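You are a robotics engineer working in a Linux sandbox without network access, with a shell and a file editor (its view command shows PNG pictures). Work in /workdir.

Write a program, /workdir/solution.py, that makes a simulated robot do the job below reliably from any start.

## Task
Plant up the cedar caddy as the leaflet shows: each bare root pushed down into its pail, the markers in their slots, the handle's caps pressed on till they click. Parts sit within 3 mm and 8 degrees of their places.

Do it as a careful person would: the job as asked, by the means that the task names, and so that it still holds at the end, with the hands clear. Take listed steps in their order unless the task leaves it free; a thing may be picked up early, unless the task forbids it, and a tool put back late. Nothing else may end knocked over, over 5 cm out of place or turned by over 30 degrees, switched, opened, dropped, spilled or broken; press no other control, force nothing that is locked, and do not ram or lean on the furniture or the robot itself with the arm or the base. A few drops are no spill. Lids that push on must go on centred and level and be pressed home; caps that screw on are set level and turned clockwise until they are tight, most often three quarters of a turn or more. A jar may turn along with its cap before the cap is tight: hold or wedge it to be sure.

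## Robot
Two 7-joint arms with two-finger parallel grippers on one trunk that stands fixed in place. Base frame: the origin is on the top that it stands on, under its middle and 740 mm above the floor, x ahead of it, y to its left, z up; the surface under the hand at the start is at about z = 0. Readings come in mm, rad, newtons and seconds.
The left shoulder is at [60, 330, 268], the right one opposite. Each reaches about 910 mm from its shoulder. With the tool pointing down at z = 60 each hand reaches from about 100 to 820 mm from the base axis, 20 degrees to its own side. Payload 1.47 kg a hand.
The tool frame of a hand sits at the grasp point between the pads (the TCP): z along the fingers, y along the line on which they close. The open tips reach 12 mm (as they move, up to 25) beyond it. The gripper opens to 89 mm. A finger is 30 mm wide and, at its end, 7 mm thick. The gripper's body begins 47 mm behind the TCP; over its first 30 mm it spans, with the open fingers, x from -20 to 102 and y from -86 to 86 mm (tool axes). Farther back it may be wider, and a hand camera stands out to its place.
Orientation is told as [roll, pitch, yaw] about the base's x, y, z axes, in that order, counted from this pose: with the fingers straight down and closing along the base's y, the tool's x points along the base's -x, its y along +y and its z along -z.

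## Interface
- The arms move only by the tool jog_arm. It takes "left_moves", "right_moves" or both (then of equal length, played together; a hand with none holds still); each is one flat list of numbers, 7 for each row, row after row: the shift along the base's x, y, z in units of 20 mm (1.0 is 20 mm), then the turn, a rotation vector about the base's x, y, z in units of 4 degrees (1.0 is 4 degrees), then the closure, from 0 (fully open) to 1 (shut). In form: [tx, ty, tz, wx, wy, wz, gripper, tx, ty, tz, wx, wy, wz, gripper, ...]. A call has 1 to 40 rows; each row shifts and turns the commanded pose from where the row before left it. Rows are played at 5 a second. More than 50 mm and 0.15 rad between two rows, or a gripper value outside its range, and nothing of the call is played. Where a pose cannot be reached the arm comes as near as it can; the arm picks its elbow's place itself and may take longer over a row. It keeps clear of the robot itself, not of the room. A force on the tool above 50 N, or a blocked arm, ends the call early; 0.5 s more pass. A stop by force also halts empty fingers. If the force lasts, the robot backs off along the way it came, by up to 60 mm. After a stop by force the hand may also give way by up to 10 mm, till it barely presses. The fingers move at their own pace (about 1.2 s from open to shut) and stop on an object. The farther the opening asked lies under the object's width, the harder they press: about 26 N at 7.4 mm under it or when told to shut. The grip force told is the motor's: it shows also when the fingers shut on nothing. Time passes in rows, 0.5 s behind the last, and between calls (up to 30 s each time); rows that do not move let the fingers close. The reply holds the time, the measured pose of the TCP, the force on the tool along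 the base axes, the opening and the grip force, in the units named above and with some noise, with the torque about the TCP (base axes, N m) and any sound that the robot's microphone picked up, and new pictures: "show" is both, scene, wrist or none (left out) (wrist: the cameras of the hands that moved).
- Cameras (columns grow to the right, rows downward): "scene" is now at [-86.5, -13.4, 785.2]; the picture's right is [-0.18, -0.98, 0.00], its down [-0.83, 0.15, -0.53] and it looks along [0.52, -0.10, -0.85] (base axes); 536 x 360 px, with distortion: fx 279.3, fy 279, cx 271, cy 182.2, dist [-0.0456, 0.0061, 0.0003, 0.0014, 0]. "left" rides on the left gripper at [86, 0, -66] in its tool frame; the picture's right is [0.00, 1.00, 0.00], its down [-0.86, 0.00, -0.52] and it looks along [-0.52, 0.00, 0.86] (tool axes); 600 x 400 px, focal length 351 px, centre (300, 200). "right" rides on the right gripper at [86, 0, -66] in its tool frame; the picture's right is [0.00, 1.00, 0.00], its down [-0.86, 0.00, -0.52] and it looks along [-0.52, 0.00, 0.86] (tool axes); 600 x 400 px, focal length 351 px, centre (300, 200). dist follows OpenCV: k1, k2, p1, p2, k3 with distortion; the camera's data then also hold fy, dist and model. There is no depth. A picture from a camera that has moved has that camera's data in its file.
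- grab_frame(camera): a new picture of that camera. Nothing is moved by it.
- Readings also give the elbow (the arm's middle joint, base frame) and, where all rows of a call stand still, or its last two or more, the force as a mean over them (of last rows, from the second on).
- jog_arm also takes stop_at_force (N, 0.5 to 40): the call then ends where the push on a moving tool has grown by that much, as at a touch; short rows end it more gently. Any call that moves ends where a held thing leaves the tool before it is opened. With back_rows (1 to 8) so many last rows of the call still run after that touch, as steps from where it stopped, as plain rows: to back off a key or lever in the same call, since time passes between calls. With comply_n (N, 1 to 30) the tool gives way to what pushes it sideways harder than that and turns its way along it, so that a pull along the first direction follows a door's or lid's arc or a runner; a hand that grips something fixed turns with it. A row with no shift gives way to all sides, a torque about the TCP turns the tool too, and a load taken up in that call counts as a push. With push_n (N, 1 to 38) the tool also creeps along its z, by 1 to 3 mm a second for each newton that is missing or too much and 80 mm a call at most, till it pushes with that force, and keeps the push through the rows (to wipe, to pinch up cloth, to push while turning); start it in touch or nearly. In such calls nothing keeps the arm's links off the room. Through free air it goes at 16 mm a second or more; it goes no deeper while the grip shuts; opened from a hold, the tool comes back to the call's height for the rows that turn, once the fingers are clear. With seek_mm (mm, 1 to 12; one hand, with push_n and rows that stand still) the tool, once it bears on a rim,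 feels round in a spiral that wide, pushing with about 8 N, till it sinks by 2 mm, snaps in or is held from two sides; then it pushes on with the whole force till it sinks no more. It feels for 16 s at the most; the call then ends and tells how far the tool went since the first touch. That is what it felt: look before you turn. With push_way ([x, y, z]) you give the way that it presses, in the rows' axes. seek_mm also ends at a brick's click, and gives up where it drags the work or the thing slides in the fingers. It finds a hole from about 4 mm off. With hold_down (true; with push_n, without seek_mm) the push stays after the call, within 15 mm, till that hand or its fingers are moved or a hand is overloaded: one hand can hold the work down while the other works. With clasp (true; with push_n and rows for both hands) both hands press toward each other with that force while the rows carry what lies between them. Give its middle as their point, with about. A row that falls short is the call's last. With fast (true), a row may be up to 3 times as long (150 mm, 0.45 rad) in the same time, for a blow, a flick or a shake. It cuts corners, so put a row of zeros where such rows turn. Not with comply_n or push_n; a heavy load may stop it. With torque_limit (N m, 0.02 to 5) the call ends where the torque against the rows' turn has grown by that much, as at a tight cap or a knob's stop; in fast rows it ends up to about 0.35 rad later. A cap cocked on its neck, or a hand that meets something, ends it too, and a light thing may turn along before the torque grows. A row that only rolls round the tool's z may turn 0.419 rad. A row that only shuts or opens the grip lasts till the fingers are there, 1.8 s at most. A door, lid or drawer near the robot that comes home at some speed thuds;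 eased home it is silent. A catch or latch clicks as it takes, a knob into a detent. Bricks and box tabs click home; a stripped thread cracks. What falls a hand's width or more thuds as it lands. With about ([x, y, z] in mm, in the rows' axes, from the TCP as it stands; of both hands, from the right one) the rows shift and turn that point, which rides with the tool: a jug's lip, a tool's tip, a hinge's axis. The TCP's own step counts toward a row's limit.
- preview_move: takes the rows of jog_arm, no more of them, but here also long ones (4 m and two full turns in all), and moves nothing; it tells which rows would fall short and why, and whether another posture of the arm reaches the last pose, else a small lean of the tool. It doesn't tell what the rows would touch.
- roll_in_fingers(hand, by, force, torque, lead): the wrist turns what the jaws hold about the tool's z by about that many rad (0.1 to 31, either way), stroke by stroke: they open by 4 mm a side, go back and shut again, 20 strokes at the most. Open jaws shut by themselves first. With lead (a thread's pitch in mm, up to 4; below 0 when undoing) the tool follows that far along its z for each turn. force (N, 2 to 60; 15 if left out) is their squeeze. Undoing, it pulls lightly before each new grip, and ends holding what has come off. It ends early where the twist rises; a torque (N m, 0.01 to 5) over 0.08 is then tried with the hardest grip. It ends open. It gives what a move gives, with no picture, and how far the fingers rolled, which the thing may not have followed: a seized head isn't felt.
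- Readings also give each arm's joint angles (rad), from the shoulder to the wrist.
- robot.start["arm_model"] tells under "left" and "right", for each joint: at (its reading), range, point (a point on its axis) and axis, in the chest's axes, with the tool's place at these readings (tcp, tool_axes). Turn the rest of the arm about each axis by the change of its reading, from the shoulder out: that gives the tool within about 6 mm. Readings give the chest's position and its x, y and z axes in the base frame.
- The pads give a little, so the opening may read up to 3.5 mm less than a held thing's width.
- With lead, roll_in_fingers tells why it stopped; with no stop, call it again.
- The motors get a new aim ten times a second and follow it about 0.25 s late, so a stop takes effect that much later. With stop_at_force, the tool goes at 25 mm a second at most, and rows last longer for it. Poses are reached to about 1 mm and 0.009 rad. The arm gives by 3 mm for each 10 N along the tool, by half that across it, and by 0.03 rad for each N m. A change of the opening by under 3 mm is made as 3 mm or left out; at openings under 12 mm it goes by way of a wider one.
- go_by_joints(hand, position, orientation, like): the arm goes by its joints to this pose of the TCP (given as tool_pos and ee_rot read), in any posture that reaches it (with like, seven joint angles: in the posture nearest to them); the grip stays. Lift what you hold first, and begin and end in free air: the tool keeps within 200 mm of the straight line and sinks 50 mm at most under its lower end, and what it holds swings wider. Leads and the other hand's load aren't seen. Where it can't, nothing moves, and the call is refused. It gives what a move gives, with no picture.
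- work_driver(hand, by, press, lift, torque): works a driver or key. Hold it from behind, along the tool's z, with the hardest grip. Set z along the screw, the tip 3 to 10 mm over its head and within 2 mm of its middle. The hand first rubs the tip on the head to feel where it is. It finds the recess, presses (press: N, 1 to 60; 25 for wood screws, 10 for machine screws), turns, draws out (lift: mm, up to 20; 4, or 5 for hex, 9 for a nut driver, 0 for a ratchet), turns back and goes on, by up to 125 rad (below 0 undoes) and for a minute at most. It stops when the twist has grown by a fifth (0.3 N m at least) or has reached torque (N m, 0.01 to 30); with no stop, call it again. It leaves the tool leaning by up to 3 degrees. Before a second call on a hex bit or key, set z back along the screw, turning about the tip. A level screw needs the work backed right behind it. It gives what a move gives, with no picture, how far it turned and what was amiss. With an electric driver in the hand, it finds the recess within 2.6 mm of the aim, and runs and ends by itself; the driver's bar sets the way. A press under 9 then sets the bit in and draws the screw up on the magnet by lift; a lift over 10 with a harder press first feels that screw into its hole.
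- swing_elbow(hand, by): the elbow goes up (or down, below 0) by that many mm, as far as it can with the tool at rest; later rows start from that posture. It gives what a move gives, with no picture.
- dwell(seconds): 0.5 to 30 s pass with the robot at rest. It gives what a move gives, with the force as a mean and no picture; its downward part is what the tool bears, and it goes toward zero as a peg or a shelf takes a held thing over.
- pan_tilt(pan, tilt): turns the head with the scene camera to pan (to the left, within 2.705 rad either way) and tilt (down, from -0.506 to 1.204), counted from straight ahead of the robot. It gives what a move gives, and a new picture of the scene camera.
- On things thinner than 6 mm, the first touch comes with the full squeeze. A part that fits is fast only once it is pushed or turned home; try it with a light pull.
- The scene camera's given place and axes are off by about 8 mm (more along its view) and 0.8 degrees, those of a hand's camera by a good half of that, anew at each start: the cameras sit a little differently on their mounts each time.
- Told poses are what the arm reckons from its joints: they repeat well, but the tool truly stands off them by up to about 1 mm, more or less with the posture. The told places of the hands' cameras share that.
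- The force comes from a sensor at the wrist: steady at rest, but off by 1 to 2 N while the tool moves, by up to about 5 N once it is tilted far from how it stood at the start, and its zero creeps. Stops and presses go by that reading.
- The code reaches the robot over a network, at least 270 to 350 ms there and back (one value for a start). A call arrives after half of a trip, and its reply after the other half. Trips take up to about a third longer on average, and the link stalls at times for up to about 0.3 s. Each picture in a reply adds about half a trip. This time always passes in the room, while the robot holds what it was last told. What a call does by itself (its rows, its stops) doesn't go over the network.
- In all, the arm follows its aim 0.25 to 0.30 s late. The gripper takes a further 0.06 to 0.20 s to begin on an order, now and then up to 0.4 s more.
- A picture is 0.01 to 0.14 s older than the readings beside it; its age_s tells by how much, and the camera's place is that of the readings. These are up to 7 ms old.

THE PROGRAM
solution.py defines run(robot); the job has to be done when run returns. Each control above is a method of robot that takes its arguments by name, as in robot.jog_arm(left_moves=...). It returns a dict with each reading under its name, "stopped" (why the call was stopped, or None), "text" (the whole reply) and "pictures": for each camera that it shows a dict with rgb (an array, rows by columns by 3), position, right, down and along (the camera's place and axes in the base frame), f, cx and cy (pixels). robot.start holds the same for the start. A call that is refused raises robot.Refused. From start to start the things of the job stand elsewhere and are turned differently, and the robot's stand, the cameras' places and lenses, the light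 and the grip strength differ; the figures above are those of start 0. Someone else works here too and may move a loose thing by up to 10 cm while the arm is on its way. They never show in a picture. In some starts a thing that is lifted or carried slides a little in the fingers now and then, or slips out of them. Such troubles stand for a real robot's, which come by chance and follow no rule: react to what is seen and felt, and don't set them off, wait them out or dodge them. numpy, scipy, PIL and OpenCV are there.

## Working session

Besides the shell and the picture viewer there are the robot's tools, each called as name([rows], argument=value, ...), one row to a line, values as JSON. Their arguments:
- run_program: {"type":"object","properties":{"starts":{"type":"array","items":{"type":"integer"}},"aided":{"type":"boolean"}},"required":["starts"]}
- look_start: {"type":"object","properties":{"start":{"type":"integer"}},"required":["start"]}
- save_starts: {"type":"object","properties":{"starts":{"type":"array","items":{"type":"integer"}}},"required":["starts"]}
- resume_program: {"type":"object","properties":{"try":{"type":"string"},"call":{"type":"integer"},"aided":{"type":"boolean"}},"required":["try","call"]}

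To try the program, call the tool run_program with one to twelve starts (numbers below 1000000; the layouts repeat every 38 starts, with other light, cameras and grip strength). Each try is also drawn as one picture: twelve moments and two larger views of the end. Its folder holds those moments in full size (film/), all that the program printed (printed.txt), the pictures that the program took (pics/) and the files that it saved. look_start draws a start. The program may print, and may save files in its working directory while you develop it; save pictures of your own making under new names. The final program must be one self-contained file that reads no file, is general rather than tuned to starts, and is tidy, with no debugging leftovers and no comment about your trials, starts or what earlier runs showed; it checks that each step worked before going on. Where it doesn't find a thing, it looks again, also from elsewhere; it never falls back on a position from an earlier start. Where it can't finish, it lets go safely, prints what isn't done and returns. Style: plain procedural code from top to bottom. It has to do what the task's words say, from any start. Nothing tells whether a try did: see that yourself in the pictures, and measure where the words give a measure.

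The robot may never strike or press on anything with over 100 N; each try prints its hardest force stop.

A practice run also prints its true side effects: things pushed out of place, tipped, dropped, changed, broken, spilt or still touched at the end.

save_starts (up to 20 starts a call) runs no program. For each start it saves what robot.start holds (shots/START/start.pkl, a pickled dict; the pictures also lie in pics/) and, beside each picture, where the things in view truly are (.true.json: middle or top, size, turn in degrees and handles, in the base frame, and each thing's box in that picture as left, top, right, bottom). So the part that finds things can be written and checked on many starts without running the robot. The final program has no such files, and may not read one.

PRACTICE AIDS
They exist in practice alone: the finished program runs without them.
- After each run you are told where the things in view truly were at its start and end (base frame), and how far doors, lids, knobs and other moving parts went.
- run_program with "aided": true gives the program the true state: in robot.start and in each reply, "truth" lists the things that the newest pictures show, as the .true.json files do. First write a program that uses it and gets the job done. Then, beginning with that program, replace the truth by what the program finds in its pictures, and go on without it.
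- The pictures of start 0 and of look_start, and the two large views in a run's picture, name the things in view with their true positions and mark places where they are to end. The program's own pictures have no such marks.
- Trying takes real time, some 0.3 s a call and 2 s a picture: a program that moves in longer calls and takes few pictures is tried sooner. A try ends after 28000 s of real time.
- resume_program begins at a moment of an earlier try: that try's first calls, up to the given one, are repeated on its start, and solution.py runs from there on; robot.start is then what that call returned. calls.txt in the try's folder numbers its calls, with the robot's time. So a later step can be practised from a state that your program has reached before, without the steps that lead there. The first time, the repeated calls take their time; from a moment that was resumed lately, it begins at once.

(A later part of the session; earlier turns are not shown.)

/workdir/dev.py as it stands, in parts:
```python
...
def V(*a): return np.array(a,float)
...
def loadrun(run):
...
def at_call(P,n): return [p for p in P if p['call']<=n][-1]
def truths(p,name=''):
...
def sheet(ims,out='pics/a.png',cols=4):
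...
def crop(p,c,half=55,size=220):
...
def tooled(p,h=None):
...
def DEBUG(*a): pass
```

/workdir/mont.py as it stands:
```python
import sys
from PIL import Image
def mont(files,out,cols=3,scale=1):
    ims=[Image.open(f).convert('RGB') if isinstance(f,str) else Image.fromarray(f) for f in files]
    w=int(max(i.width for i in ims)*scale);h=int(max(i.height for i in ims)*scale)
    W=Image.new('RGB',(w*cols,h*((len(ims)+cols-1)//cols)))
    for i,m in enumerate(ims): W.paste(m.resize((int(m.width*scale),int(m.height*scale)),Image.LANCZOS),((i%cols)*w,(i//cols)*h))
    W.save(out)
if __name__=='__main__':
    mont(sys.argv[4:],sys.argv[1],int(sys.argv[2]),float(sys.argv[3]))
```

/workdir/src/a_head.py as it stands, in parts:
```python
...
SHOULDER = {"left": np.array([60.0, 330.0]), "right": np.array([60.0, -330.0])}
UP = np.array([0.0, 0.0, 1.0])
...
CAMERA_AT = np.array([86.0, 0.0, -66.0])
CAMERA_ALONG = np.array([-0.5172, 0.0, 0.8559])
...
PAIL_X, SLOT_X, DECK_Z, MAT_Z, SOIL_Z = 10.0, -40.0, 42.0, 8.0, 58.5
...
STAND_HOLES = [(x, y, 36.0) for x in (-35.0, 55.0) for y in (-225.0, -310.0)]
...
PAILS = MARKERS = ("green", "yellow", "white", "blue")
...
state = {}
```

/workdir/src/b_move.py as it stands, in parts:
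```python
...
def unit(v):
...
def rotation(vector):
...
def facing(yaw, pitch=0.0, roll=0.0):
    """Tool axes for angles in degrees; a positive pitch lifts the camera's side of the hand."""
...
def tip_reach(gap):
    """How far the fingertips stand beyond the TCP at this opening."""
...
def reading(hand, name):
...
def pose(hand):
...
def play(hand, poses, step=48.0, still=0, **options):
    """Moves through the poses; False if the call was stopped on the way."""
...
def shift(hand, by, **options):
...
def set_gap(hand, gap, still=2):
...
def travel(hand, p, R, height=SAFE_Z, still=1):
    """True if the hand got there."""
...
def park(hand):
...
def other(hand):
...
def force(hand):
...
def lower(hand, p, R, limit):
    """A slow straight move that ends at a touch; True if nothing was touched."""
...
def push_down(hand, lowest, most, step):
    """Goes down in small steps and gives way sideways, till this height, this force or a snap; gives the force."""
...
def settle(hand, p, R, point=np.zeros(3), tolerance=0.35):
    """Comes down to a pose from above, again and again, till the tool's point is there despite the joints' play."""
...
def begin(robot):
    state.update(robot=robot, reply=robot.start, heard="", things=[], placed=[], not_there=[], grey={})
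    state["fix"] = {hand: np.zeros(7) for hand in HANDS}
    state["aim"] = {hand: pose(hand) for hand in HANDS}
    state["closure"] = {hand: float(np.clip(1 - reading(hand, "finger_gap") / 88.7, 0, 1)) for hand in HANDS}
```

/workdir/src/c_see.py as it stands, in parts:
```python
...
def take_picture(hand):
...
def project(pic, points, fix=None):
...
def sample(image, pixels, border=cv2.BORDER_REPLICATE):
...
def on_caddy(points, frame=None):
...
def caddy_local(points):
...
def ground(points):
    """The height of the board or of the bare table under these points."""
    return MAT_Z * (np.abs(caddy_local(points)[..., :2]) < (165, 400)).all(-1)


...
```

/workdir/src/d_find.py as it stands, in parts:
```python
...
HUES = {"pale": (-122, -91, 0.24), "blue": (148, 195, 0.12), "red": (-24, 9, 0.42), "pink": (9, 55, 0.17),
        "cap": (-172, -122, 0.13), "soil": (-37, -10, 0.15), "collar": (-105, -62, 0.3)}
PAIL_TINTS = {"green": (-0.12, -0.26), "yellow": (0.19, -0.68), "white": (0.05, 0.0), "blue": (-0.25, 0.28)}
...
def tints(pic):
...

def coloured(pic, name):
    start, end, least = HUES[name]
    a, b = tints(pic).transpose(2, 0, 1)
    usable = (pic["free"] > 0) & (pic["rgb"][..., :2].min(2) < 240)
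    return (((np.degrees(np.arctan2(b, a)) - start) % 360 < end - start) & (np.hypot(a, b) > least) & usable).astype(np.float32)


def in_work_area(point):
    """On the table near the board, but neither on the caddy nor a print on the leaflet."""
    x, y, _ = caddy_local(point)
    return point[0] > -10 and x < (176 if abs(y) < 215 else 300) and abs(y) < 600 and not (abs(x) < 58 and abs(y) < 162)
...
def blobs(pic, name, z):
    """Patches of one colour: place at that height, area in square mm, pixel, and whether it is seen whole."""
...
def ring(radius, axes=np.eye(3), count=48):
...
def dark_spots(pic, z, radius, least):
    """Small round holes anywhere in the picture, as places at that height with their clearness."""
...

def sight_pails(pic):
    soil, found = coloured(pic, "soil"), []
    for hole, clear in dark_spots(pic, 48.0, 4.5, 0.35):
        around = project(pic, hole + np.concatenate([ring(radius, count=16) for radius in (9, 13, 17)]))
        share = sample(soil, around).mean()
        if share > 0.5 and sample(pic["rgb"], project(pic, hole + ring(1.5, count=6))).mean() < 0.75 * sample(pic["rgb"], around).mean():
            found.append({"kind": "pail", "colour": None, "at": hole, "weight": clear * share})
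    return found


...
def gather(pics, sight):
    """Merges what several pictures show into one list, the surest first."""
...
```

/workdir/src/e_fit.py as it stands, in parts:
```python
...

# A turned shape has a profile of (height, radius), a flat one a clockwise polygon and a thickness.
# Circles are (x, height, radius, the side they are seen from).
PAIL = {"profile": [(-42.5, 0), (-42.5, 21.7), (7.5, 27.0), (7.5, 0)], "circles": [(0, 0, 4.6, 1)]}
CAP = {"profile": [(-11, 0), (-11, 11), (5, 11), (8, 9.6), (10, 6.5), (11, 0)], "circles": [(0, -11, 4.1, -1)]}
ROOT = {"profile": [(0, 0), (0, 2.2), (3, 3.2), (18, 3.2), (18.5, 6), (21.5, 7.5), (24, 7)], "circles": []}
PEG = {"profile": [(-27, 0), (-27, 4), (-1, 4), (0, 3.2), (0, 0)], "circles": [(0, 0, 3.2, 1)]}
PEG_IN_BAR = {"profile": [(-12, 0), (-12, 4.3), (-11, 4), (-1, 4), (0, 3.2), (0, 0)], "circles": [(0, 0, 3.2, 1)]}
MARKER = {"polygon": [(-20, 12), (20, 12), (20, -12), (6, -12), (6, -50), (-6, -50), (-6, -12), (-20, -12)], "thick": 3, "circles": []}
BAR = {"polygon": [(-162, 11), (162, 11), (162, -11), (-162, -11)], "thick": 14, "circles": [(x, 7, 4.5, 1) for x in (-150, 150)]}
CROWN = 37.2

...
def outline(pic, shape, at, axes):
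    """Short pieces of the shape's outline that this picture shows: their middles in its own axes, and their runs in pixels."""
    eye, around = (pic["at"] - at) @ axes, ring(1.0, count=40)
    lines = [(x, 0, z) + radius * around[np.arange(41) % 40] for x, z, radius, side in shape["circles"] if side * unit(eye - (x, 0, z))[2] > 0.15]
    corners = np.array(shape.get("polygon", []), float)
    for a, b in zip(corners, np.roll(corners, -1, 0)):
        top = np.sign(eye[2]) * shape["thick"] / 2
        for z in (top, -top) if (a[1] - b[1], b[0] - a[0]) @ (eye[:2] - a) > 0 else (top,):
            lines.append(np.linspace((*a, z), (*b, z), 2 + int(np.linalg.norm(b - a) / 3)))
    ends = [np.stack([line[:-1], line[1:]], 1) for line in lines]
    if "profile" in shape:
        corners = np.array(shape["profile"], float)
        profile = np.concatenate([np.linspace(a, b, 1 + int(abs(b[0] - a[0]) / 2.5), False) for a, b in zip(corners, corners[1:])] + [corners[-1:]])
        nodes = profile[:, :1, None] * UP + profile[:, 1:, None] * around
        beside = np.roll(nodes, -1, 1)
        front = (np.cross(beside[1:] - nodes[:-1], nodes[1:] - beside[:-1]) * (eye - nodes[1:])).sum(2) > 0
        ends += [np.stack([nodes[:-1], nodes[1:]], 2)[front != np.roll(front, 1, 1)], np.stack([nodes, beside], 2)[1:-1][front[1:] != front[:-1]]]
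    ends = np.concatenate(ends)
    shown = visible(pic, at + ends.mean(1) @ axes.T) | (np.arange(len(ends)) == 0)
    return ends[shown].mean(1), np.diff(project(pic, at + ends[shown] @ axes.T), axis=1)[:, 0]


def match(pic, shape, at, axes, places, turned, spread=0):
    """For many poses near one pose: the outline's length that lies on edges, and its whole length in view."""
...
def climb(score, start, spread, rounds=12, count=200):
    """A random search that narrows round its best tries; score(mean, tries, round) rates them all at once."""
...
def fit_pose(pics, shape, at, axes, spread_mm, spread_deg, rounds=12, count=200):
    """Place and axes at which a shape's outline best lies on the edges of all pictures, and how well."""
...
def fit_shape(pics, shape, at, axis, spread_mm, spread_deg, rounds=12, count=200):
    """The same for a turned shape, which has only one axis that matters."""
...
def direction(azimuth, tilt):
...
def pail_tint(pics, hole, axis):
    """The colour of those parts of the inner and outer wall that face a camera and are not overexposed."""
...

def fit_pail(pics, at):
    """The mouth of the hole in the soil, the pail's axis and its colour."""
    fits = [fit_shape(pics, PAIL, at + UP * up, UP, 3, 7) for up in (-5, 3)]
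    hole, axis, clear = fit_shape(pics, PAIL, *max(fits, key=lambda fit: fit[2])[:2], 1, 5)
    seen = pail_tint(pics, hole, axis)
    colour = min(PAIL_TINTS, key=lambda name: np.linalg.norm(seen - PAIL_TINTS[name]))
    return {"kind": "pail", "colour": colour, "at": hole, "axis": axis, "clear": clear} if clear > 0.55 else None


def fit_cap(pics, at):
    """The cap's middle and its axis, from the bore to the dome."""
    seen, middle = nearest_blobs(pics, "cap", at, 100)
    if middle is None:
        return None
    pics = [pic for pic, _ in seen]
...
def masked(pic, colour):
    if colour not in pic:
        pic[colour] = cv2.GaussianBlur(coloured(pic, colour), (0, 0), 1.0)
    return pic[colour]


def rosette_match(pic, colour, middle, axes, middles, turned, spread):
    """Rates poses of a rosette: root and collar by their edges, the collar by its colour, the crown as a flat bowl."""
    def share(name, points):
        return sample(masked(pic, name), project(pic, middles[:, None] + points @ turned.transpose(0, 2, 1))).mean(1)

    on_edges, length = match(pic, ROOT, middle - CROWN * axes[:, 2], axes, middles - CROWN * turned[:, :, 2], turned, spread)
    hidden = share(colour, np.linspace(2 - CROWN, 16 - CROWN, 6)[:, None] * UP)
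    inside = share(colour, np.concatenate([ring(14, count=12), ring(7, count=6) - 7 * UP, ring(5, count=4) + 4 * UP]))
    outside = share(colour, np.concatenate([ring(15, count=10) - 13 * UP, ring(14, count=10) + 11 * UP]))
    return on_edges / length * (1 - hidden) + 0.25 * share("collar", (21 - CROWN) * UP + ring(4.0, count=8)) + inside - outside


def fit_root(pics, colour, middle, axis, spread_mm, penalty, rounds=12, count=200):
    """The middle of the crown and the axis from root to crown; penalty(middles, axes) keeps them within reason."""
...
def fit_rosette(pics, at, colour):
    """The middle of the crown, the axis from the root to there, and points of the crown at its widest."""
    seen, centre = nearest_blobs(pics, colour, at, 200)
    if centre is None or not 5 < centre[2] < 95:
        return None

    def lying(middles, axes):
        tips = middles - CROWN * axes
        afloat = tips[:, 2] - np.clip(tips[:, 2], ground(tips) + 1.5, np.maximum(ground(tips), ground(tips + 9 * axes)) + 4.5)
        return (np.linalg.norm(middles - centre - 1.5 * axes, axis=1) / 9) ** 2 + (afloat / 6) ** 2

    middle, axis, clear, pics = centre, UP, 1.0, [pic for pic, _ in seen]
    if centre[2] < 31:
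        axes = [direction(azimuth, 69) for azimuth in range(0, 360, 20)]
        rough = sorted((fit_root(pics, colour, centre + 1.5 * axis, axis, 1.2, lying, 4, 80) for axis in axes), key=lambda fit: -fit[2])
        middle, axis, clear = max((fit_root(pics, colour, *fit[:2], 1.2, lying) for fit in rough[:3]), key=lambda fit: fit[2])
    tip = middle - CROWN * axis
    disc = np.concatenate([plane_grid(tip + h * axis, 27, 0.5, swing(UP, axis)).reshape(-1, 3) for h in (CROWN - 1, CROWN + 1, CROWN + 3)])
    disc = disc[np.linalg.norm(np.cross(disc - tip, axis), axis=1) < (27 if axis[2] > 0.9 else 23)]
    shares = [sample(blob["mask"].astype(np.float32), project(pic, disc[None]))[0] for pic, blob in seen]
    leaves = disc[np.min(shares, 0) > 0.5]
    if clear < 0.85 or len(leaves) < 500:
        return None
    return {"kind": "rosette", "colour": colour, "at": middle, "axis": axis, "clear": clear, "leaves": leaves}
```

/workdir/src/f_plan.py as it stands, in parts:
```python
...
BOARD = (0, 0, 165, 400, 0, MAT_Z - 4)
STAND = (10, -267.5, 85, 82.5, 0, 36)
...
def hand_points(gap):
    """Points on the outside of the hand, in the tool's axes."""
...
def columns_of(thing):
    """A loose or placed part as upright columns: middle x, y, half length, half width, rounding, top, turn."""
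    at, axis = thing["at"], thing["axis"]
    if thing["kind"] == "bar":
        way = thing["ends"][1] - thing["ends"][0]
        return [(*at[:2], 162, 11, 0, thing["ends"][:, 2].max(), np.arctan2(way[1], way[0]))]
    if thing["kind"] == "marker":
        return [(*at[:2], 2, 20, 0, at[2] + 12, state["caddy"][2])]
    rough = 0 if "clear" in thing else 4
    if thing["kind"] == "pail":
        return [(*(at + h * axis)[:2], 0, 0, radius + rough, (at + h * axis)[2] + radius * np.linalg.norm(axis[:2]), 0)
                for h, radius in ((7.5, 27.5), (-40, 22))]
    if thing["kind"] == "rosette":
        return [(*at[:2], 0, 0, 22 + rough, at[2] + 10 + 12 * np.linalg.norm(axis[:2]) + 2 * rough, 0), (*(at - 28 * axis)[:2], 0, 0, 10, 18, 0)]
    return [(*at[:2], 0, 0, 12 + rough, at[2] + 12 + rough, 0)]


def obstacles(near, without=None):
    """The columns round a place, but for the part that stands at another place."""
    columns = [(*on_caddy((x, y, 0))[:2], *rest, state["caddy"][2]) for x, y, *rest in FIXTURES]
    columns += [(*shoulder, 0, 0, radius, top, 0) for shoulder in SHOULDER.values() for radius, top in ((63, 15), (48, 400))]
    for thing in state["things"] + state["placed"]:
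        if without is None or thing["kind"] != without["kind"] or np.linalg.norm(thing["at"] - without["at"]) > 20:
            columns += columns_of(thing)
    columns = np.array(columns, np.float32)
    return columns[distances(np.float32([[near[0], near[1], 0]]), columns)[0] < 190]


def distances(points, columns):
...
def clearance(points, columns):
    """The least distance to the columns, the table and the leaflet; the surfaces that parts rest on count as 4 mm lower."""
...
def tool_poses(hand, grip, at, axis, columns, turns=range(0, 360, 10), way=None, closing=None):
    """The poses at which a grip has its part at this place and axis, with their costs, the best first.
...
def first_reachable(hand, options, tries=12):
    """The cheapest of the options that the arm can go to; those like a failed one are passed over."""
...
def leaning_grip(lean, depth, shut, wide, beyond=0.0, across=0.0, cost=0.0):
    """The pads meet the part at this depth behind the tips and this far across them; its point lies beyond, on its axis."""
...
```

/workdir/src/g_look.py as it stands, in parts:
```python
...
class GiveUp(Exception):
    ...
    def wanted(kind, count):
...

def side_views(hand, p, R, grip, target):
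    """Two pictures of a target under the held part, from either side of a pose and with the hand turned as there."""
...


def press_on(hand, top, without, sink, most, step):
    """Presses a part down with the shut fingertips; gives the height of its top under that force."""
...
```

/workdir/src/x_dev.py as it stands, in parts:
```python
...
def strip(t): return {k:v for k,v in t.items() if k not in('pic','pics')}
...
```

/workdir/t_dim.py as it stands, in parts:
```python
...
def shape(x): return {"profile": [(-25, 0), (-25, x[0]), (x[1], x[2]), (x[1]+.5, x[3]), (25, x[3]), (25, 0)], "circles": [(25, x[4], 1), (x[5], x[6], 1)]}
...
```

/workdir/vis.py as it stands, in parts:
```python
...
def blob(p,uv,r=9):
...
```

```bash
cd /workdir && python - <<'E'
import re
def sub(f,a,b,n=1):
    s=open(f).read(); assert a in s,(f,a[:60]); open(f,'w').write(s.replace(a,b,n))
def cut(f,name):
    s=open(f).read(); m=re.search(r'^def '+name+r'\(.*?(?=^(?:def |[A-Z_]+ = |# ---)|\Z)',s,re.S|re.M); assert m,name
    open(f,'w').write(s[:m.start()]+s[m.end():])
# shapes
f='src/e_fit.py'
sub(f,'''ROOT = {"profile": [(0, 0), (0, 2.2), (3, 3.2), (18, 3.2), (18.5, 6), (21.5, 7.5), (24, 7)], "circles": []}''',
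'''ROOT = {"profile": [(0, 0), (0, 2.6), (3, 3.2), (11, 3.1), (14, 2.4), (20, 2.4), (20.01, 6.2), (23, 5.7), (25, 4.6)], "circles": []}''')
sub(f,'''PEG_IN_BAR = {"profile": [(-12, 0), (-12, 4.3), (-11, 4), (-1, 4), (0, 3.2), (0, 0)], "circles": [(0, 0, 3.2, 1)]}
MARKER = {"polygon": [(-20, 12), (20, 12), (20, -12), (6, -12), (6, -50), (-6, -50), (-6, -12), (-20, -12)], "thick": 3, "circles": []}
BAR = {"polygon": [(-162, 11), (162, 11), (162, -11), (-162, -11)], "thick": 14, "circles": [(x, 7, 4.5, 1) for x in (-150, 150)]}
''','''MARKER = {"polygon": [(-20, 12), (20, 12), (20, -12), (6, -12), (6, -50), (-6, -50), (-6, -12), (-20, -12)], "thick": 3, "upright": True,
          "circles": []}
FINGERTIP = {"polygon": [(-15.5, 0), (15.5, 0), (15.5, -14), (-15.5, -14)], "thick": 7, "upright": True, "circles": []}
BAR = {"polygon": [(-312, 11), (12, 11), (12, -11), (-312, -11)], "thick": 14, "circles": [(x, 7, 4.5, 1) for x in (-300, 0)]}
BAR_ON_PEG = {"polygon": [(-70, 11), (12, 11), (12, -11), (-70, -11)], "thick": 14, "profile": [(7, 4), (18, 4), (19, 3.2), (19, 0)],
              "circles": [(0, 19, 3.2, 1)]}
''')
sub(f,'''# A turned shape has a profile of (height, radius), a flat one a clockwise polygon and a thickness.''',
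'''# A turned shape has a profile of (height, radius), a flat one a clockwise polygon (x, y; upright: x, z) and a thickness.''')
sub(f,'''    corners = np.array(shape.get("polygon", []), float)
    for a, b in zip(corners, np.roll(corners, -1, 0)):
        top = np.sign(eye[2]) * shape["thick"] / 2
        for z in (top, -top) if (a[1] - b[1], b[0] - a[0]) @ (eye[:2] - a) > 0 else (top,):
            lines.append(np.linspace((*a, z), (*b, z), 2 + int(np.linalg.norm(b - a) / 3)))
''','''    corners, order = np.array(shape.get("polygon", []), float), [0, 2, 1] if "upright" in shape else [0, 1, 2]
    for a, b in zip(corners, np.roll(corners, -1, 0)):
        top = np.copysign(shape["thick"] / 2, eye[order[2]])
        for z in (top, -top) if (a[1] - b[1], b[0] - a[0]) @ (eye[order[:2]] - a) > 0 else (top,):
            lines.append(np.linspace((*a, z), (*b, z), 2 + int(np.linalg.norm(b - a) / 3))[:, order])
''')
sub(f,'(21 - CROWN) * UP + ring(4.0, count=8)','(22 - CROWN) * UP + ring(3.5, count=8)')
sub('src/c_see.py','''    """The height of the board or of the bare table under these points."""
    return MAT_Z * (np.abs(caddy_local(points)[..., :2]) < (165, 400)).all(-1)
''','''    """The height of the stand, the board or the bare table under these points."""
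    local = caddy_local(points)
    on_stand = (np.abs(local[..., :2] - STAND[:2]) < STAND[2:4]).all(-1) & (local[..., 2] > 30)
    return np.where(on_stand, STAND[5], MAT_Z * (np.abs(local[..., :2]) < BOARD[2:4]).all(-1))
''')
f='src/f_plan.py'
sub(f,'''def obstacles(near, without=None):
    """The columns round a place, but for the part that stands at another place."""''','''def obstacles(near, without=None, within=190):
    """The columns round a place, but for those of one part."""''')
sub(f,'columns)[0] < 190]','columns)[0] < within]')
sub(f,'''        return [(*at[:2], 162, 11, 0, thing["ends"][:, 2].max(), np.arctan2(way[1], way[0]))]''',
'''        return [(*thing["ends"].mean(0)[:2], 162, 11, 0, thing["ends"][:, 2].max(), np.arctan2(way[1], way[0]))]''')
sub(f,'''        return [(*at[:2], 2, 20, 0, at[2] + 12, state["caddy"][2])]''','''        return [(*at[:2], 2, 20, 0, at[2] + 12, state["caddy"][2])]''')
f='src/g_look.py'
for n in ('side_views','press_on','holding','in_tool'): cut(f,n)
sub('src/b_move.py','not_there=[], grey={})','not_there=[], grey={}, grips={})')
E
cat > src/g_with.py <<'E'


# ---------------------------------------------------------------- with a part in the hand

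def holding(hand, least):
    return reading(hand, "finger_gap") > least and reading(hand, "finger_force") > 1.0


def in_tool(pic, hand):
    """The picture with its camera placed in a hand's tool axes, for measuring what that hand holds."""
    p, R = pose(hand)
    return dict(pic, at=(pic["at"] - p) @ R, axes=R.T @ pic["axes"])


def upright_axes(axis, across):
    """Axes with z along a part's axis and y as near as may be to a line across it."""
    x = unit(np.cross(across, axis))
    return np.array([x, np.cross(axis, x), axis]).T


def silhouette(pic, empty):
    """White where a picture differs from one of the same view with nothing in it."""
    change = np.log(cv2.GaussianBlur(pic["rgb"], (0, 0), 0.6) + 10) - np.log(cv2.GaussianBlur(empty["rgb"], (0, 0), 0.6) + 10)
    change = np.linalg.norm(change - np.median(change[::5, ::5], (0, 1)), axis=2, keepdims=True)
    return dict(pic, rgb=np.repeat(100 + 100 * np.tanh(np.maximum(change - 0.06, 0) / 0.7), 3, 2).astype(np.float32))


def show_held(hand):
    """Silhouettes of the held part from three sides, taken by the other hand's camera and set right on the fingertips."""
    viewer, side = other(hand), 1 if hand == "right" else -1
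    station, looking = np.array([330.0, -90.0 * side, 330.0]), facing(-90 * side, -50)
    yaws = [180 - 55 * side, 180 + 5 * side, 180 + 65 * side]
    if not travel(hand, station + 80 * UP, facing(yaws[0])):
        return []
    travel(viewer, station + (0, 200 * side, -36) - looking @ CAMERA_AT, looking, height=330, still=2)
    empty, pics, turns = take_picture(viewer), [], []
    for yaw in yaws:
        travel(hand, station, facing(yaw), still=2)
        pics.append(silhouette(in_tool(take_picture(viewer), hand), empty))
        turns.append(pose(hand)[1])
    park(viewer)
    gap = reading(hand, "finger_gap")
    tips = np.array([[0, y * (gap / 2 + 3.5), tip_reach(gap)] for y in (-1, 1)])

    def score(mean, tries, turn):
        return sum(match(pic, FINGERTIP, tip + mean @ R, np.eye(3), tip + tries @ R, np.eye(3)[None], turn < 3)[0]
                   for pic, R in zip(pics, turns) for tip in tips) * (1 - (np.linalg.norm(tries, axis=1) / 25) ** 2)

    offset = climb(score, np.zeros(3), (2, 1, 2))[0]
    DEBUG(hand, " arms' offset", offset)
    return [dict(pic, at=pic["at"] - offset @ R) for pic, R in zip(pics, turns)]


def measure_held(hand, grip, shape, below=0.0):
    """The grip as it really is, or None; the shape's origin lies so far below the grip's point."""
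    pics, fits = show_held(hand), []
    if not pics or not holding(hand, grip["shut"] / 3):
        return None
    for pivot in (0, 12, -12, 26, -26):
        axis = rotation([0, np.radians(pivot), 0]) @ grip["axis"]
        fits.append(fit_pose(pics, shape, grip["point"] - below * axis, upright_axes(axis, (0, 1, 0)), 2.5, np.array([5, 5, 0]), 10, 150))
    origin, axes, clear = fit_pose(pics, shape, *max(fits, key=lambda fit: fit[2])[:2], 0.8, np.array([3, 3, 0]))
    DEBUG(hand, "held", origin + below * axes[:, 2], axes[:, 2], "was", grip["point"], grip["axis"], [fit[2] for fit in fits], clear)
    return dict(grip, point=origin + below * axes[:, 2], axis=axes[:, 2]) if clear > 0.3 else None


def in_sight(p, R, target, columns):
    """Whether the camera of a hand at this pose sees a target."""
    x, y, z = way = unit((target - p) @ R - CAMERA_AT)
    eye, depth = p + R @ CAMERA_AT, way @ CAMERA_ALONG
    line = target + np.arange(25, np.linalg.norm(eye - target), 6)[:, None] * unit(eye - target)
    return abs(y) < 0.7 * depth and abs(x * CAMERA_ALONG[2] - z * CAMERA_ALONG[0]) < 0.48 * depth and distances(line, columns).min() > 5


def side_views(hand, p, R, grip, target):
    """Three pictures of a target under the held part, from beside a pose and with the hand turned as there."""
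    aside, behind = unit(R[:, 1] * (1, 1, 0)), unit(R[:, 0] * (1, 1, 0))
    points, columns = hand_points(grip["shut"]) @ R.T, obstacles(target)
    for up in (45, 60, 80, 105):
        middle = p + up * UP + (up - 40) * behind * (R[2, 0] < -0.3)
        free = {far: clearance(middle + far * aside + points, columns) > 8 for far in range(-60, 61, 10)}
        usable = [far for far in free if all(free[on] for on in free if 0 <= on * np.sign(far) <= abs(far))
                  and in_sight(middle + far * aside, R, target, columns)]
        if len(usable) >= 5:
            break
    usable, pics = sorted(sorted(usable or [-20, 0, 20], key=abs)[:9]), []
    travel(hand, middle, R, still=0)
    for far in (usable[0], usable[-1], usable[len(usable) // 2]):
        play(hand, [(middle + far * aside, R)], step=25, still=2)
        pics.append(dict(take_picture(hand), tool=pose(hand)))
    play(hand, [(middle, R), (p + up * UP, R)], step=25)
    DEBUG(hand, " side views", up, usable[0], usable[-1])
    return pics


def seek(hand, p, R, push):
    """Comes down on an opening from just above it and feels its way in; gives how far under that pose the hand got."""
    lower(hand, p - 40 * UP, R, 3)
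    play(hand, [], still=4, push_n=push, seek_mm=4, push_way=[0.0, 0.0, -1.0])
    play(hand, [], still=2)
    return p[2] - pose(hand)[0][2]


def let_go(hand, gap, way=UP):
    set_gap(hand, gap, still=5)
    state["grips"].pop(hand, None)
    state["aim"][hand] = pose(hand)
    play(hand, [(pose(hand)[0] + far * way, pose(hand)[1]) for far in (5, 12, 25, 55)], step=15)


def free_spots(count):
    """Places on the board that lie well clear of everything, the best first."""
    spots = on_caddy([(x, y, MAT_Z) for x in range(-130, 131, 10) for y in range(-360, 361, 10)])
    room = distances(spots + 5 * UP, obstacles(spots[0], within=2000)[1:]).min(1)
    cost = np.linalg.norm(spots - (330, 0, 0), axis=1) / 25 - np.minimum(room, 75)
    chosen = []
    for spot in spots[np.argsort(cost)]:
        if len(chosen) < count and all(np.linalg.norm(spot - known) > 70 for known in chosen):
            chosen.append(spot)
    return chosen


def put_down(hand, grip, height, tilt=0.0):
    """Sets the held part on a free spot, its axis at this tilt and the grip's point so high; gives the place, or None."""
    axes = [direction(azimuth, tilt) for azimuth in range(0, 360, 30 if tilt else 360)]
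    for spot in free_spots(5):
        options = [dict(option, cost=option["cost"] + 1.5 * drop) for drop in (0, 3, 6, 9) for axis in axes for option in tool_poses(
            hand, grip, spot + (height + drop) * UP, axis, obstacles(spot), range(0, 360, 30) if tilt == 0 else (0,), UP)]
        place = first_reachable(hand, options, 4)
        if place and travel(hand, place["p"] + 30 * UP, place["R"]):
            lower(hand, place["p"], place["R"], 2.5)
            let_go(hand, reading(hand, "finger_gap") + 16)
            DEBUG(hand, "put down", spot, place["room"], place["cost"])
            return spot + height * UP
    return None


def press_on(hand, top, without, sink, most, step):
    """Presses a part down with the shut fingertips; gives the height of its top under that force."""
    options = [option for lean in (0, 12, -12) for option in
               tool_poses(hand, leaning_grip(lean, 0, 0, 0, cost=abs(lean) / 3), top, UP, obstacles(top, without), way=UP)]
    option = first_reachable(hand, options)
    if not option:
        raise GiveUp("there is no room to press a part home")
    p, R = option["p"], option["R"]
    set_gap(hand, 0)
    travel(hand, p + (sink + 25) * UP, R)
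    settle(hand, p + (sink + 6) * UP, R, tolerance=0.8)
    lower(hand, state["aim"][hand][0] - (sink + 3) * UP, R, 2.5)
    shift(hand, 2 * UP)
    load = push_down(hand, p[2] - 4, most, step)
    height = top[2] + pose(hand)[0][2] - p[2]
    DEBUG(hand, "pressed", height - top[2], load, option["room"], state["heard"][-30:])
    shift(hand, 40 * UP, step=10)
    return height
E
cat > t_x.py <<'E'
from dev import *
P=loadrun('021_start35')
S=[p for p in P if 188<p['call']<242 and p['hand']=='left']
# pseudo-empty background: row-wise median is not available -> paint out with a neighbouring column
for k in range(0,12,4):
    pics=[];turns=[]
    for p in S[k:k+3]:
        e=dict(p,rgb=p['rgb'].copy()); e['rgb'][200:,240:385]=p['rgb'][200:,225:226]
        pics.append(silhouette(tooled(p,'right'),e)); turns.append(p['poses']['right'][1])
    gap=30.0
    tips = np.array([[0, y * (gap / 2 + 3.5), tip_reach(gap)] for y in (-1, 1)])
    def score(mean, tries, turn):
        return sum(match(pic, FINGERTIP, tip + mean @ R, np.eye(3), tip + tries @ R, np.eye(3)[None], turn < 3)[0]
                   for pic, R in zip(pics, turns) for tip in tips) * (1 - (np.linalg.norm(tries, axis=1) / 25) ** 2)
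    t0=time.time(); off=climb(score,np.zeros(3),(2,1,2)); print(off)
    pics=[dict(pic, at=pic["at"] - off[0] @ R) for pic, R in zip(pics, turns)]
    fits=[]
    for pivot in (0, 12, -12, 26, -26):
        axis = rotation([0, np.radians(pivot), 0]) @ -UP
        fits.append(fit_pose(pics, ROOT, V(0,0,15.6) - CROWN * axis, upright_axes(axis, (0, 1, 0)), 2.5, np.array([5, 5, 0]), 10, 150)); print('  ',fits[-1][0],fits[-1][1][:,2],round(fits[-1][2],2))
    o,A,c=fit_pose(pics, ROOT, *max(fits, key=lambda fit: fit[2])[:2], 0.8, np.array([3, 3, 0])); print(o,A[:,2],c,time.time()-t0)
ims=[]
for p in pics:
    im,M=crop(p,(0,0,35),36,400)
    for sh,at,ax in [(ROOT,o,A)]+[(FINGERTIP,t,np.eye(3)) for t in tips]:
        pts,_=outline(p,sh,at,ax); px=project(p,at+pts@ax.T)@M[:,:2].T+M[:,2]
        for x,y in px: cv2.circle(im,(int(round(x)),int(round(y))),1,(255,0,255),-1)
    ims.append(im)
sheet(ims,cols=3)
E
python t_x.py
```

```text
(array([ 0.61,  0.86, -0.32]), np.float64(313.4679805606904))
   [ 0.34 -0.98 52.95] [ 0.02 -0.01 -1.  ] 0.77
   [ 0.33 -0.93 52.95] [ 0.02 -0.02 -1.  ] 0.77
   [ 0.3  -0.97 52.92] [ 0.02 -0.02 -1.  ] 0.77
   [10.89  4.57 51.  ] [-0.31 -0.19 -0.93] 0.47
   [ 0.12 -0.77 52.95] [ 0.03 -0.03 -1.  ] 0.76
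[ 0.36 -0.96 52.96] [ 0.01 -0.02 -1.  ] 0.7749251125869855 0.4155893325805664
(array([ 0.82,  1.96, -0.39]), np.float64(320.40762113094814))
   [ 0.36 -0.53 52.99] [ 0.01 -0.02 -1.  ] 0.78
   [ 0.56 -0.44 53.06] [-0.01 -0.03 -1.  ] 0.78
   [-0.01 -0.43 53.07] [ 0.04 -0.02 -1.  ] 0.78
   [10.49  4.97 51.5 ] [-0.23 -0.16 -0.96] 0.48
   [-0.67 -0.95 52.76] [ 0.09  0.02 -1.  ] 0.73
[ 0.36 -0.52 52.99] [ 0.01 -0.02 -1.  ] 0.7847116833743597 0.3942418098449707
(array([ 0.83,  2.1 , -0.29]), np.float64(295.31455619814955))
   [ 1.71  0.81 53.56] [-0.03 -0.06 -1.  ] 0.8
   [ 1.77  0.86 53.55] [-0.03 -0.07 -1.  ] 0.77
   [ 1.68  0.81 53.57] [-0.02 -0.06 -1.  ] 0.78
   [ 8.78  4.29 52.8 ] [-0.21 -0.13 -0.97] 0.47
   [-9.46 -5.11 52.04] [ 0.36  0.14 -0.92] 0.43
[ 1.76  0.87 53.55] [-0.03 -0.07 -1.  ] 0.7682517430115857 0.40477609634399414
```

View /workdir/pics/a.png

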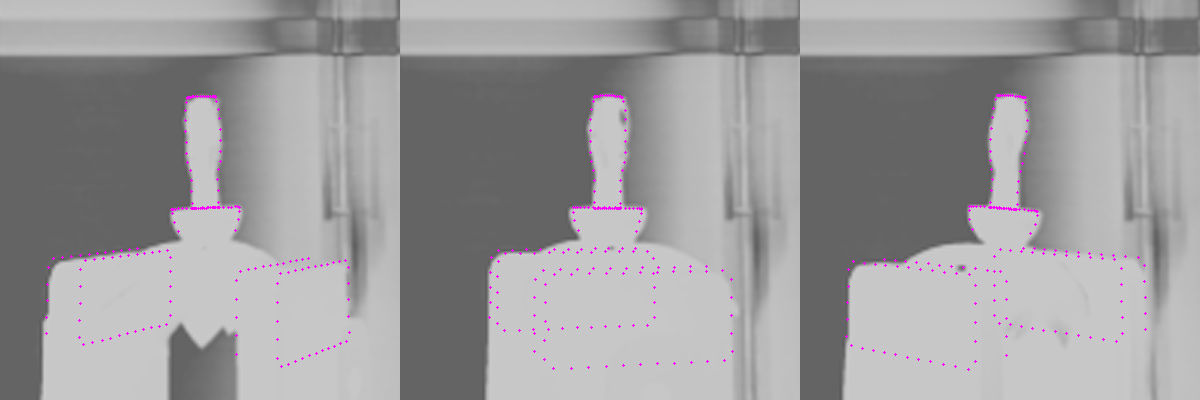

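```bash
cd /workdir && cat > t_x.py <<'E'
from dev import *
P=loadrun('020_start2')
sheet([at_call(P,n)['rgb'] for n in (73,100,150,152,154,170)],cols=3)
E
python t_x.py
```

```text
(no output)
```

View /workdir/pics/a.png

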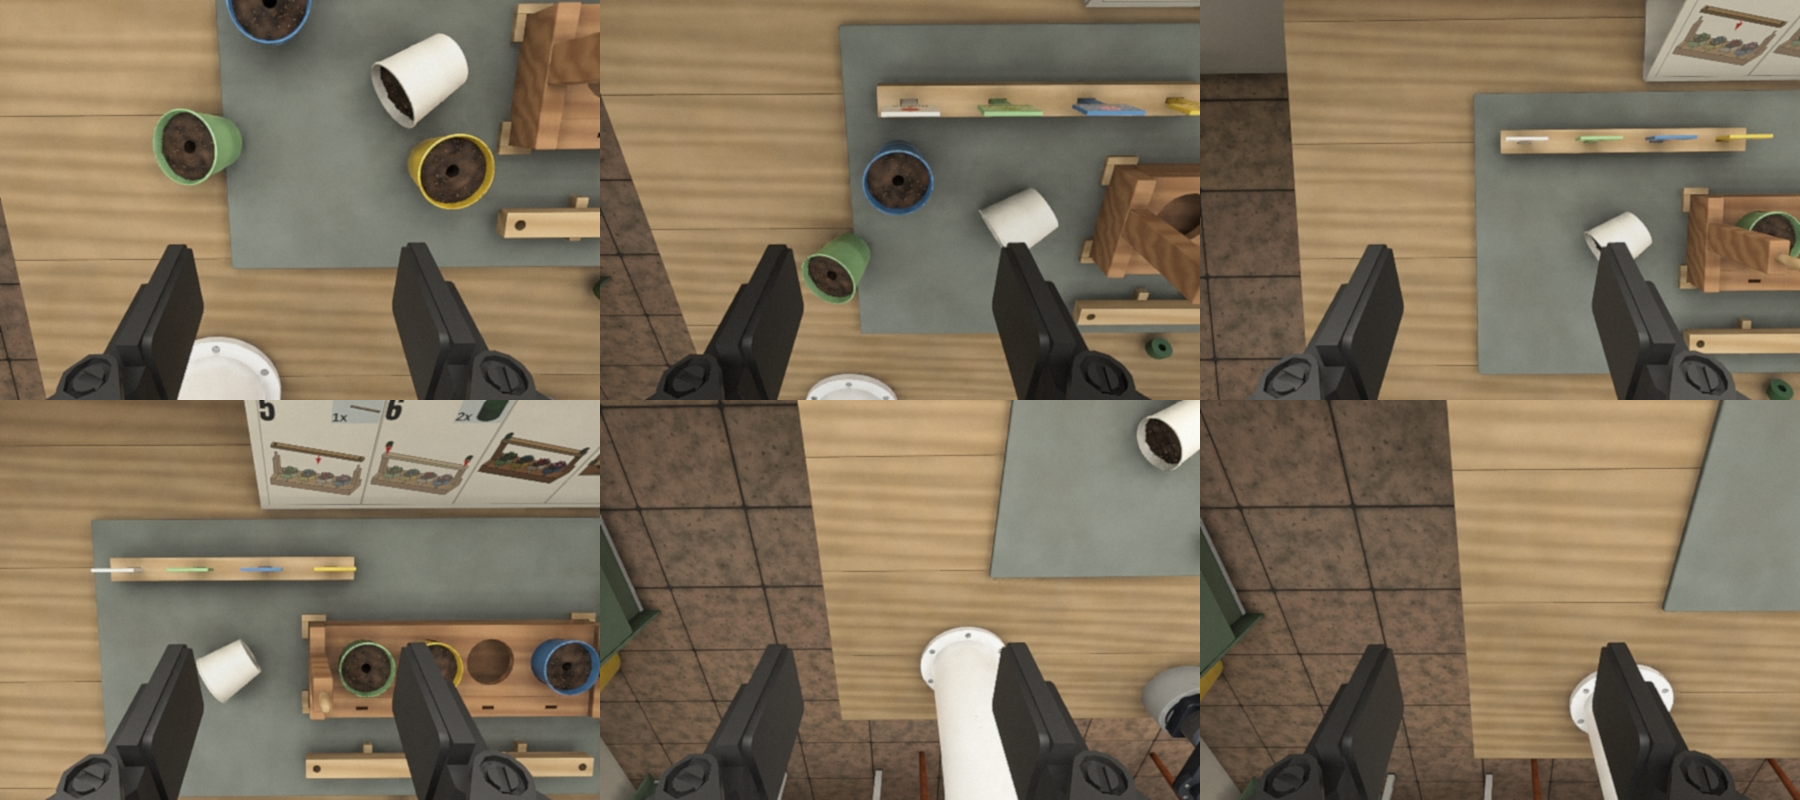

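```bash
cd /workdir && cat > ed.py <<'E'
import re
def sub(f,a,b,n=1):
    f='/workdir/src/'+f; s=open(f).read(); assert a in s,(f,a[:60]); open(f,'w').write(s.replace(a,b,n))
def put(f,name,new=''):
    f='/workdir/src/'+f; s=open(f).read(); m=re.search(r'^def '+name+r'\(.*?(?=^(?:def |[A-Z_]+ = |# ---)|\Z)',s,re.S|re.M); assert m,name
    tail=s[m.end():]; open(f,'w').write(s[:m.start()]+(new.strip('\n')+('\n\n\n' if tail else '\n') if new else '')+tail)
E
python - <<'E'
from ed import *
f='d_find.py'
sub(f,'''"cap": (-172, -122, 0.13), "soil": (-37, -10, 0.15), "collar": (-105, -62, 0.3)}''','''"cap": (-172, -122, 0.13), "soil": (-37, -10, 0.15), "collar": (-105, -62, 0.3),
        "green paint": (-140, -95, 0.17), "yellow paint": (-90, -66, 0.5), "blue paint": (105, 150, 0.22)}''')
put(f,'coloured','''
def coloured(pic, name):
    a, b = tints(pic).transpose(2, 0, 1)
    if name == "white paint":
        light, grey = pic["rgb"].mean(2), (np.hypot(a, b) < 0.13) & (pic["free"] > 0)
        return (grey & (light > 1.4 * np.percentile(light[grey], 45) if grey.any() else False)).astype(np.float32)
    start, end, least = HUES[name]
    usable = (pic["free"] > 0) & (pic["rgb"][..., :2].min(2) < 240)
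    return (((np.degrees(np.arctan2(b, a)) - start) % 360 < end - start) & (np.hypot(a, b) > least) & usable).astype(np.float32)
''')
put(f,'sight_pails','''
def painted(pic, kind, z, least, most):
    """Patches in the colours of the pails or markers that are still wanted."""
    return [(colour, blob["at"]) for colour in still_wanted(kind, PAILS) for blob in blobs(pic, colour + " paint", z)
            if least < blob["area"] < most and in_work_area(blob["at"])
            and min(np.linalg.norm(blob["at"][:2] - shoulder) for shoulder in SHOULDER.values()) > 90]


def still_wanted(kind, colours):
    return [colour for colour in colours if not any(thing["kind"] == kind and thing["colour"] == colour for thing in state["placed"])]


def sight_pails(pic):
    """A standing pail shows a hole in a small round of soil, a lying one only its paint."""
    soil, found = coloured(pic, "soil"), [(at, 0.3) for _, at in painted(pic, "pail", 32.0, 1400, 3800)]
    for hole, clear in dark_spots(pic, 48.0, 4.5, 0.35):
        centre, inner, outer = [project(pic, hole + np.concatenate([ring(radius, count=16) for radius in radii]))
                                for radii in ((1.5,), (9, 13, 17), (27, 32, 38))]
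        share, earth = sample(soil, inner).mean(), sample(pic["rgb"], inner).mean(0)
        apart = np.median(np.linalg.norm(np.log((sample(pic["rgb"], outer) + 4) / (earth + 4)), axis=1))
        if share > 0.5 and sample(pic["rgb"], centre).mean() < 0.75 * earth.mean() and apart > 0.35:
            found.append((hole, clear * share))
    return [{"kind": "pail", "colour": None, "at": at, "weight": weight} for at, weight in found]
''')
f='e_fit.py'
put(f,'fit_pail','''
def fit_pail(pics, at):
    """The mouth of the hole in the soil, the pail's axis and its colour."""
    fits = [fit_shape(pics, PAIL, at * (1, 1, 0) + z * UP, UP, 3, 7) for z in (43, 51)]
    if max(fit[2] for fit in fits) < 0.7:
        middle = at * (1, 1, 0) + (ground(at) + 24.5) * UP
        axes = [direction(azimuth, 84) for azimuth in range(0, 360, 30)]
        rough = sorted((fit_shape(pics, PAIL, middle + 17.5 * axis, axis, 4, 8, 7, 100) for axis in axes), key=lambda fit: -fit[2])
        fits += [fit_shape(pics, PAIL, hole, axis, 2, 5) for hole, axis, _ in rough[:3]]
    hole, axis, clear = fit_shape(pics, PAIL, *max(fits, key=lambda fit: fit[2])[:2], 1, 5)
    seen = pail_tint(pics, hole, axis)
    colour = min(PAIL_TINTS, key=lambda name: np.linalg.norm(seen - PAIL_TINTS[name]))
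    return {"kind": "pail", "colour": colour, "at": hole, "axis": axis, "clear": clear} if clear > 0.55 else None
''')
sub(f,'''    if centre[2] < 31:
        axes = [direction(azimuth, 69) for azimuth in range(0, 360, 20)]
        rough = sorted((fit_root(pics, colour, centre + 1.5 * axis, axis, 1.2, lying, 4, 80) for axis in axes), key=lambda fit: -fit[2])
        middle, axis, clear = max((fit_root(pics, colour, *fit[:2], 1.2, lying) for fit in rough[:3]), key=lambda fit: fit[2])
''','''    if centre[2] - ground(centre) < 27:
        axes = [direction(azimuth, 69) for azimuth in range(0, 360, 20)]
        rough = sorted((fit_root(pics, colour, centre + 1.5 * axis, axis, 1.2, lying, 4, 80) for axis in axes), key=lambda fit: -fit[2])
        best = max((fit_root(pics, colour, *fit[:2], 1.2, lying) for fit in rough[:3]), key=lambda fit: fit[2])
        DEBUG("right", " lying?", best, np.linalg.norm(on_caddy(STAND_HOLES) + 17 * UP - centre, axis=1).min())
        if np.linalg.norm(on_caddy(STAND_HOLES) + 17 * UP - centre, axis=1).min() > 6 or best[2] > 1.3:
            middle, axis, clear = best
''')
sub(f,'''        afloat = tips[:, 2] - np.clip(tips[:, 2], ground(tips) + 1.5, np.maximum(ground(tips), ground(tips + 9 * axes)) + 4.5)''',
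'''        under = np.array([ground((tips + far * axes) * (1, 1, 0) + centre[2] * UP) for far in (0, 9)])
        afloat = tips[:, 2] - np.clip(tips[:, 2], under[0] + 1.5, under.max(0) + 4.5)''')
sub('c_see.py','(local[..., 2] > 30)','(local[..., 2] > 38)')
E
cat > t_x.py <<'E'
import dev
from dev import *
P=loadrun('020_start2')
state['placed']=[]
for p in P:
    if 148<p['call']<166: print(p['call'],[(s['at'][:2].round(),round(float(s['weight']),2)) for s in sight_pails(p)])
pics=[at_call(P,n) for n in (73,75,77)]
for g in gather(pics,sight_pails):
    t0=time.time(); f=fit_pail(pics,g['at']); print(g['at'],round(g['weight'],2),f,round(time.time()-t0,1))
dev.DEBUG=lambda *a: print(*a)
for run,calls in (('021_start8',(152,154,156)),('021_start8',(167,169,171)),('021_start8',(180,182,184)),('021_start35',(179,181,183))):
    P=loadrun(run); pics=[at_call(P,n) for n in calls]
    for g in gather(pics,sight_rosettes):
        f=fit_rosette(pics,g['at'],g['colour']); print(run,g['colour'],f and (f['at'],f['axis'],f['clear'],len(f['leaves'])),[(t['centre'],t['tilt'],t['yaw']) for t in truths(pics[1],g['colour']+' ros')])
E
python t_x.py; cat t_fit3.py
```

```text
150 [(array([336., 495.]), 0.36), (array([370., 495.]), 0.22), (array([378., 496.]), 0.27), (array([411., 495.]), 0.28)]
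152 [(array([363., 156.]), 0.3)]
154 []
156 [(array([369., 155.]), 0.3), (array([198., 491.]), 0.28), (array([209., 491.]), 0.32), (array([228., 490.]), 0.35), (array([242., 470.]), 0.27), (array([250., 471.]), 0.27), (array([251., 489.]), 0.36), (array([263., 471.]), 0.28), (array([266., 491.]), 0.33), (array([276., 471.]), 0.2), (array([284., 477.]), 0.25)]
159 []
161 [(array([ 356., -550.]), 0.3)]
163 []
165 []
[298.25 129.82  48.  ] 2.24 {'kind': 'pail', 'colour': 'yellow', 'at': array([298.34, 129.69,  50.83]), 'axis': array([-0.01, -0.  ,  1.  ]), 'clear': np.float64(0.816420229800038)} 0.3
[318.2  325.33  46.25] 2.02 {'kind': 'pail', 'colour': 'green', 'at': array([317.77, 327.29,  46.66]), 'axis': array([-0.01,  0.32,  0.95]), 'clear': np.float64(0.820741187208016)} 0.2
[415.86 263.54  48.  ] 1.48 {'kind': 'pail', 'colour': 'blue', 'at': array([415.6 , 262.42,  52.24]), 'axis': array([-0.01, -0.04,  1.  ]), 'clear': np.float64(0.7928111363490538)} 0.2
[368.51 153.64  32.  ] 0.77 {'kind': 'pail', 'colour': 'white', 'at': array([357.13, 168.06,  34.92]), 'axis': array([-0.52,  0.84,  0.13]), 'clear': np.float64(0.9372040746273137)} 0.7
[220.41 483.1   48.  ] 0.31 None 0.4
021_start8 blue (array([ 485.86, -457.5 ,   45.92]), array([0., 0., 1.]), 1.0, 8663) [([486.0, -461.0, 31.0], 0, 159.0)]
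right  lying? (array([ 420.98, -412.76,   53.43]), array([-0.15,  0.92,  0.35]), np.float64(1.0351060340683969)) 1.381234002305262
021_start8 pale (array([ 421.53, -413.69,   53.  ]), array([0., 0., 1.]), 1.0, 7380) [([418.0, -414.0, 38.0], 0, -90.0)]
right  lying? (array([ 466.51, -568.82,   23.73]), array([-0.3 , -0.9 ,  0.32]), np.float64(1.6410682106628858)) 87.26481506280487
021_start8 red (array([ 466.51, -568.82,   23.73]), array([-0.3 , -0.9 ,  0.32]), np.float64(1.6410682106628858), 12155) [([469.0, -557.0, 17.0], 69, -42.0)]
021_start8 pink None [([319.0, -583.0, 31.0], 0, -135.0)]
021_start8 blue (array([ 485.99, -457.64,   45.04]), array([0., 0., 1.]), 1.0, 8825) [([486.0, -461.0, 31.0], 0, 159.0)]
right  lying? (array([ 466.3 , -568.86,   23.68]), array([-0.3 , -0.9 ,  0.33]), np.float64(1.701950976530306)) 86.96870846901027
021_start8 red (array([ 466.3 , -568.86,   23.68]), array([-0.3 , -0.9 ,  0.33]), np.float64(1.701950976530306), 11718) [([469.0, -557.0, 17.0], 69, -42.0)]
right  lying? (array([ 429.02, -418.14,   53.33]), array([ 0.74, -0.56,  0.38]), np.float64(1.283648445245111)) 8.342201250122578
021_start8 pale (array([ 429.02, -418.14,   53.33]), array([ 0.74, -0.56,  0.38]), np.float64(1.283648445245111), 4354) [([416.0, -410.0, 49.0], 68, -124.0)]
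021_start8 pink None [([319.0, -583.0, 31.0], 0, -135.0)]
021_start8 blue (array([ 486.19, -457.77,   45.33]), array([0., 0., 1.]), 1.0, 8955) [([486.0, -461.0, 31.0], 0, 159.0)]
right  lying? (array([ 428.79, -417.91,   52.46]), array([ 0.74, -0.56,  0.37]), np.float64(1.2798649338133405)) 6.60392121055548
021_start8 pale (array([ 428.79, -417.91,   52.46]), array([ 0.74, -0.56,  0.37]), np.float64(1.2798649338133405), 1580) [([416.0, -410.0, 49.0], 68, -124.0)]
right  lying? (array([ 466.64, -568.81,   23.25]), array([-0.3 , -0.89,  0.34]), np.float64(1.693150329961909)) 87.45083491208561
021_start8 red (array([ 466.64, -568.81,   23.25]), array([-0.3 , -0.89,  0.34]), np.float64(1.693150329961909), 12484) [([469.0, -557.0, 17.0], 69, -42.0)]
021_start8 pink None [([319.0, -583.0, 31.0], 0, -135.0)]
021_start35 pale (array([ 296.95, -487.33,   45.74]), array([0., 0., 1.]), 1.0, 8129) [([295.0, -491.0, 31.0], 0, -17.0)]
right  lying? (array([ 400.11, -459.95,   20.64]), array([-0.25, -0.94,  0.21]), np.float64(1.2120888039884794)) 68.59597841120393
021_start35 blue (array([ 400.11, -459.95,   20.64]), array([-0.25, -0.94,  0.21]), np.float64(1.2120888039884794), 10143) [([404.0, -448.0, 17.0], 68, 144.0)]
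from t_fit import *
ims=[]
for run in RUNS:
    P,T=load(run); out=[]
    for (n,c),ps in closes(P,'rosette').items():
        t=[t for t in T if tuple(t['centre'])==c][0]; col=[k for k in('pale','blue','red','pink') if k in n][0]; t0=time.time()
        if t['tilt']==0: continue
        f=fit_rosette(ps,V(c[0],c[1],30),col); a=f['axis']; tip=f['at']-CROWN*a; s=unit(np.cross(UP,a)); e=(f['leaves']-f['at'])@s
        print(run[9:],col,'T',t['tilt'],round(np.degrees(np.arccos(a[2]))),'az',round((np.degrees(np.arctan2(a[1],a[0]))-t['yaw'])%360-360),'tipz',tip[2].round(1),'cz',f['at'][2].round(1),f"{f['clear']:.2f}",e.min().round(1),e.max().round(1),f'{time.time()-t0:.1f}s')
        ims+=[draw(p,ROOT,tip,a,34,170,V(*c)) for p in ps]
sheet(ims,'pics/a.png',9)
```

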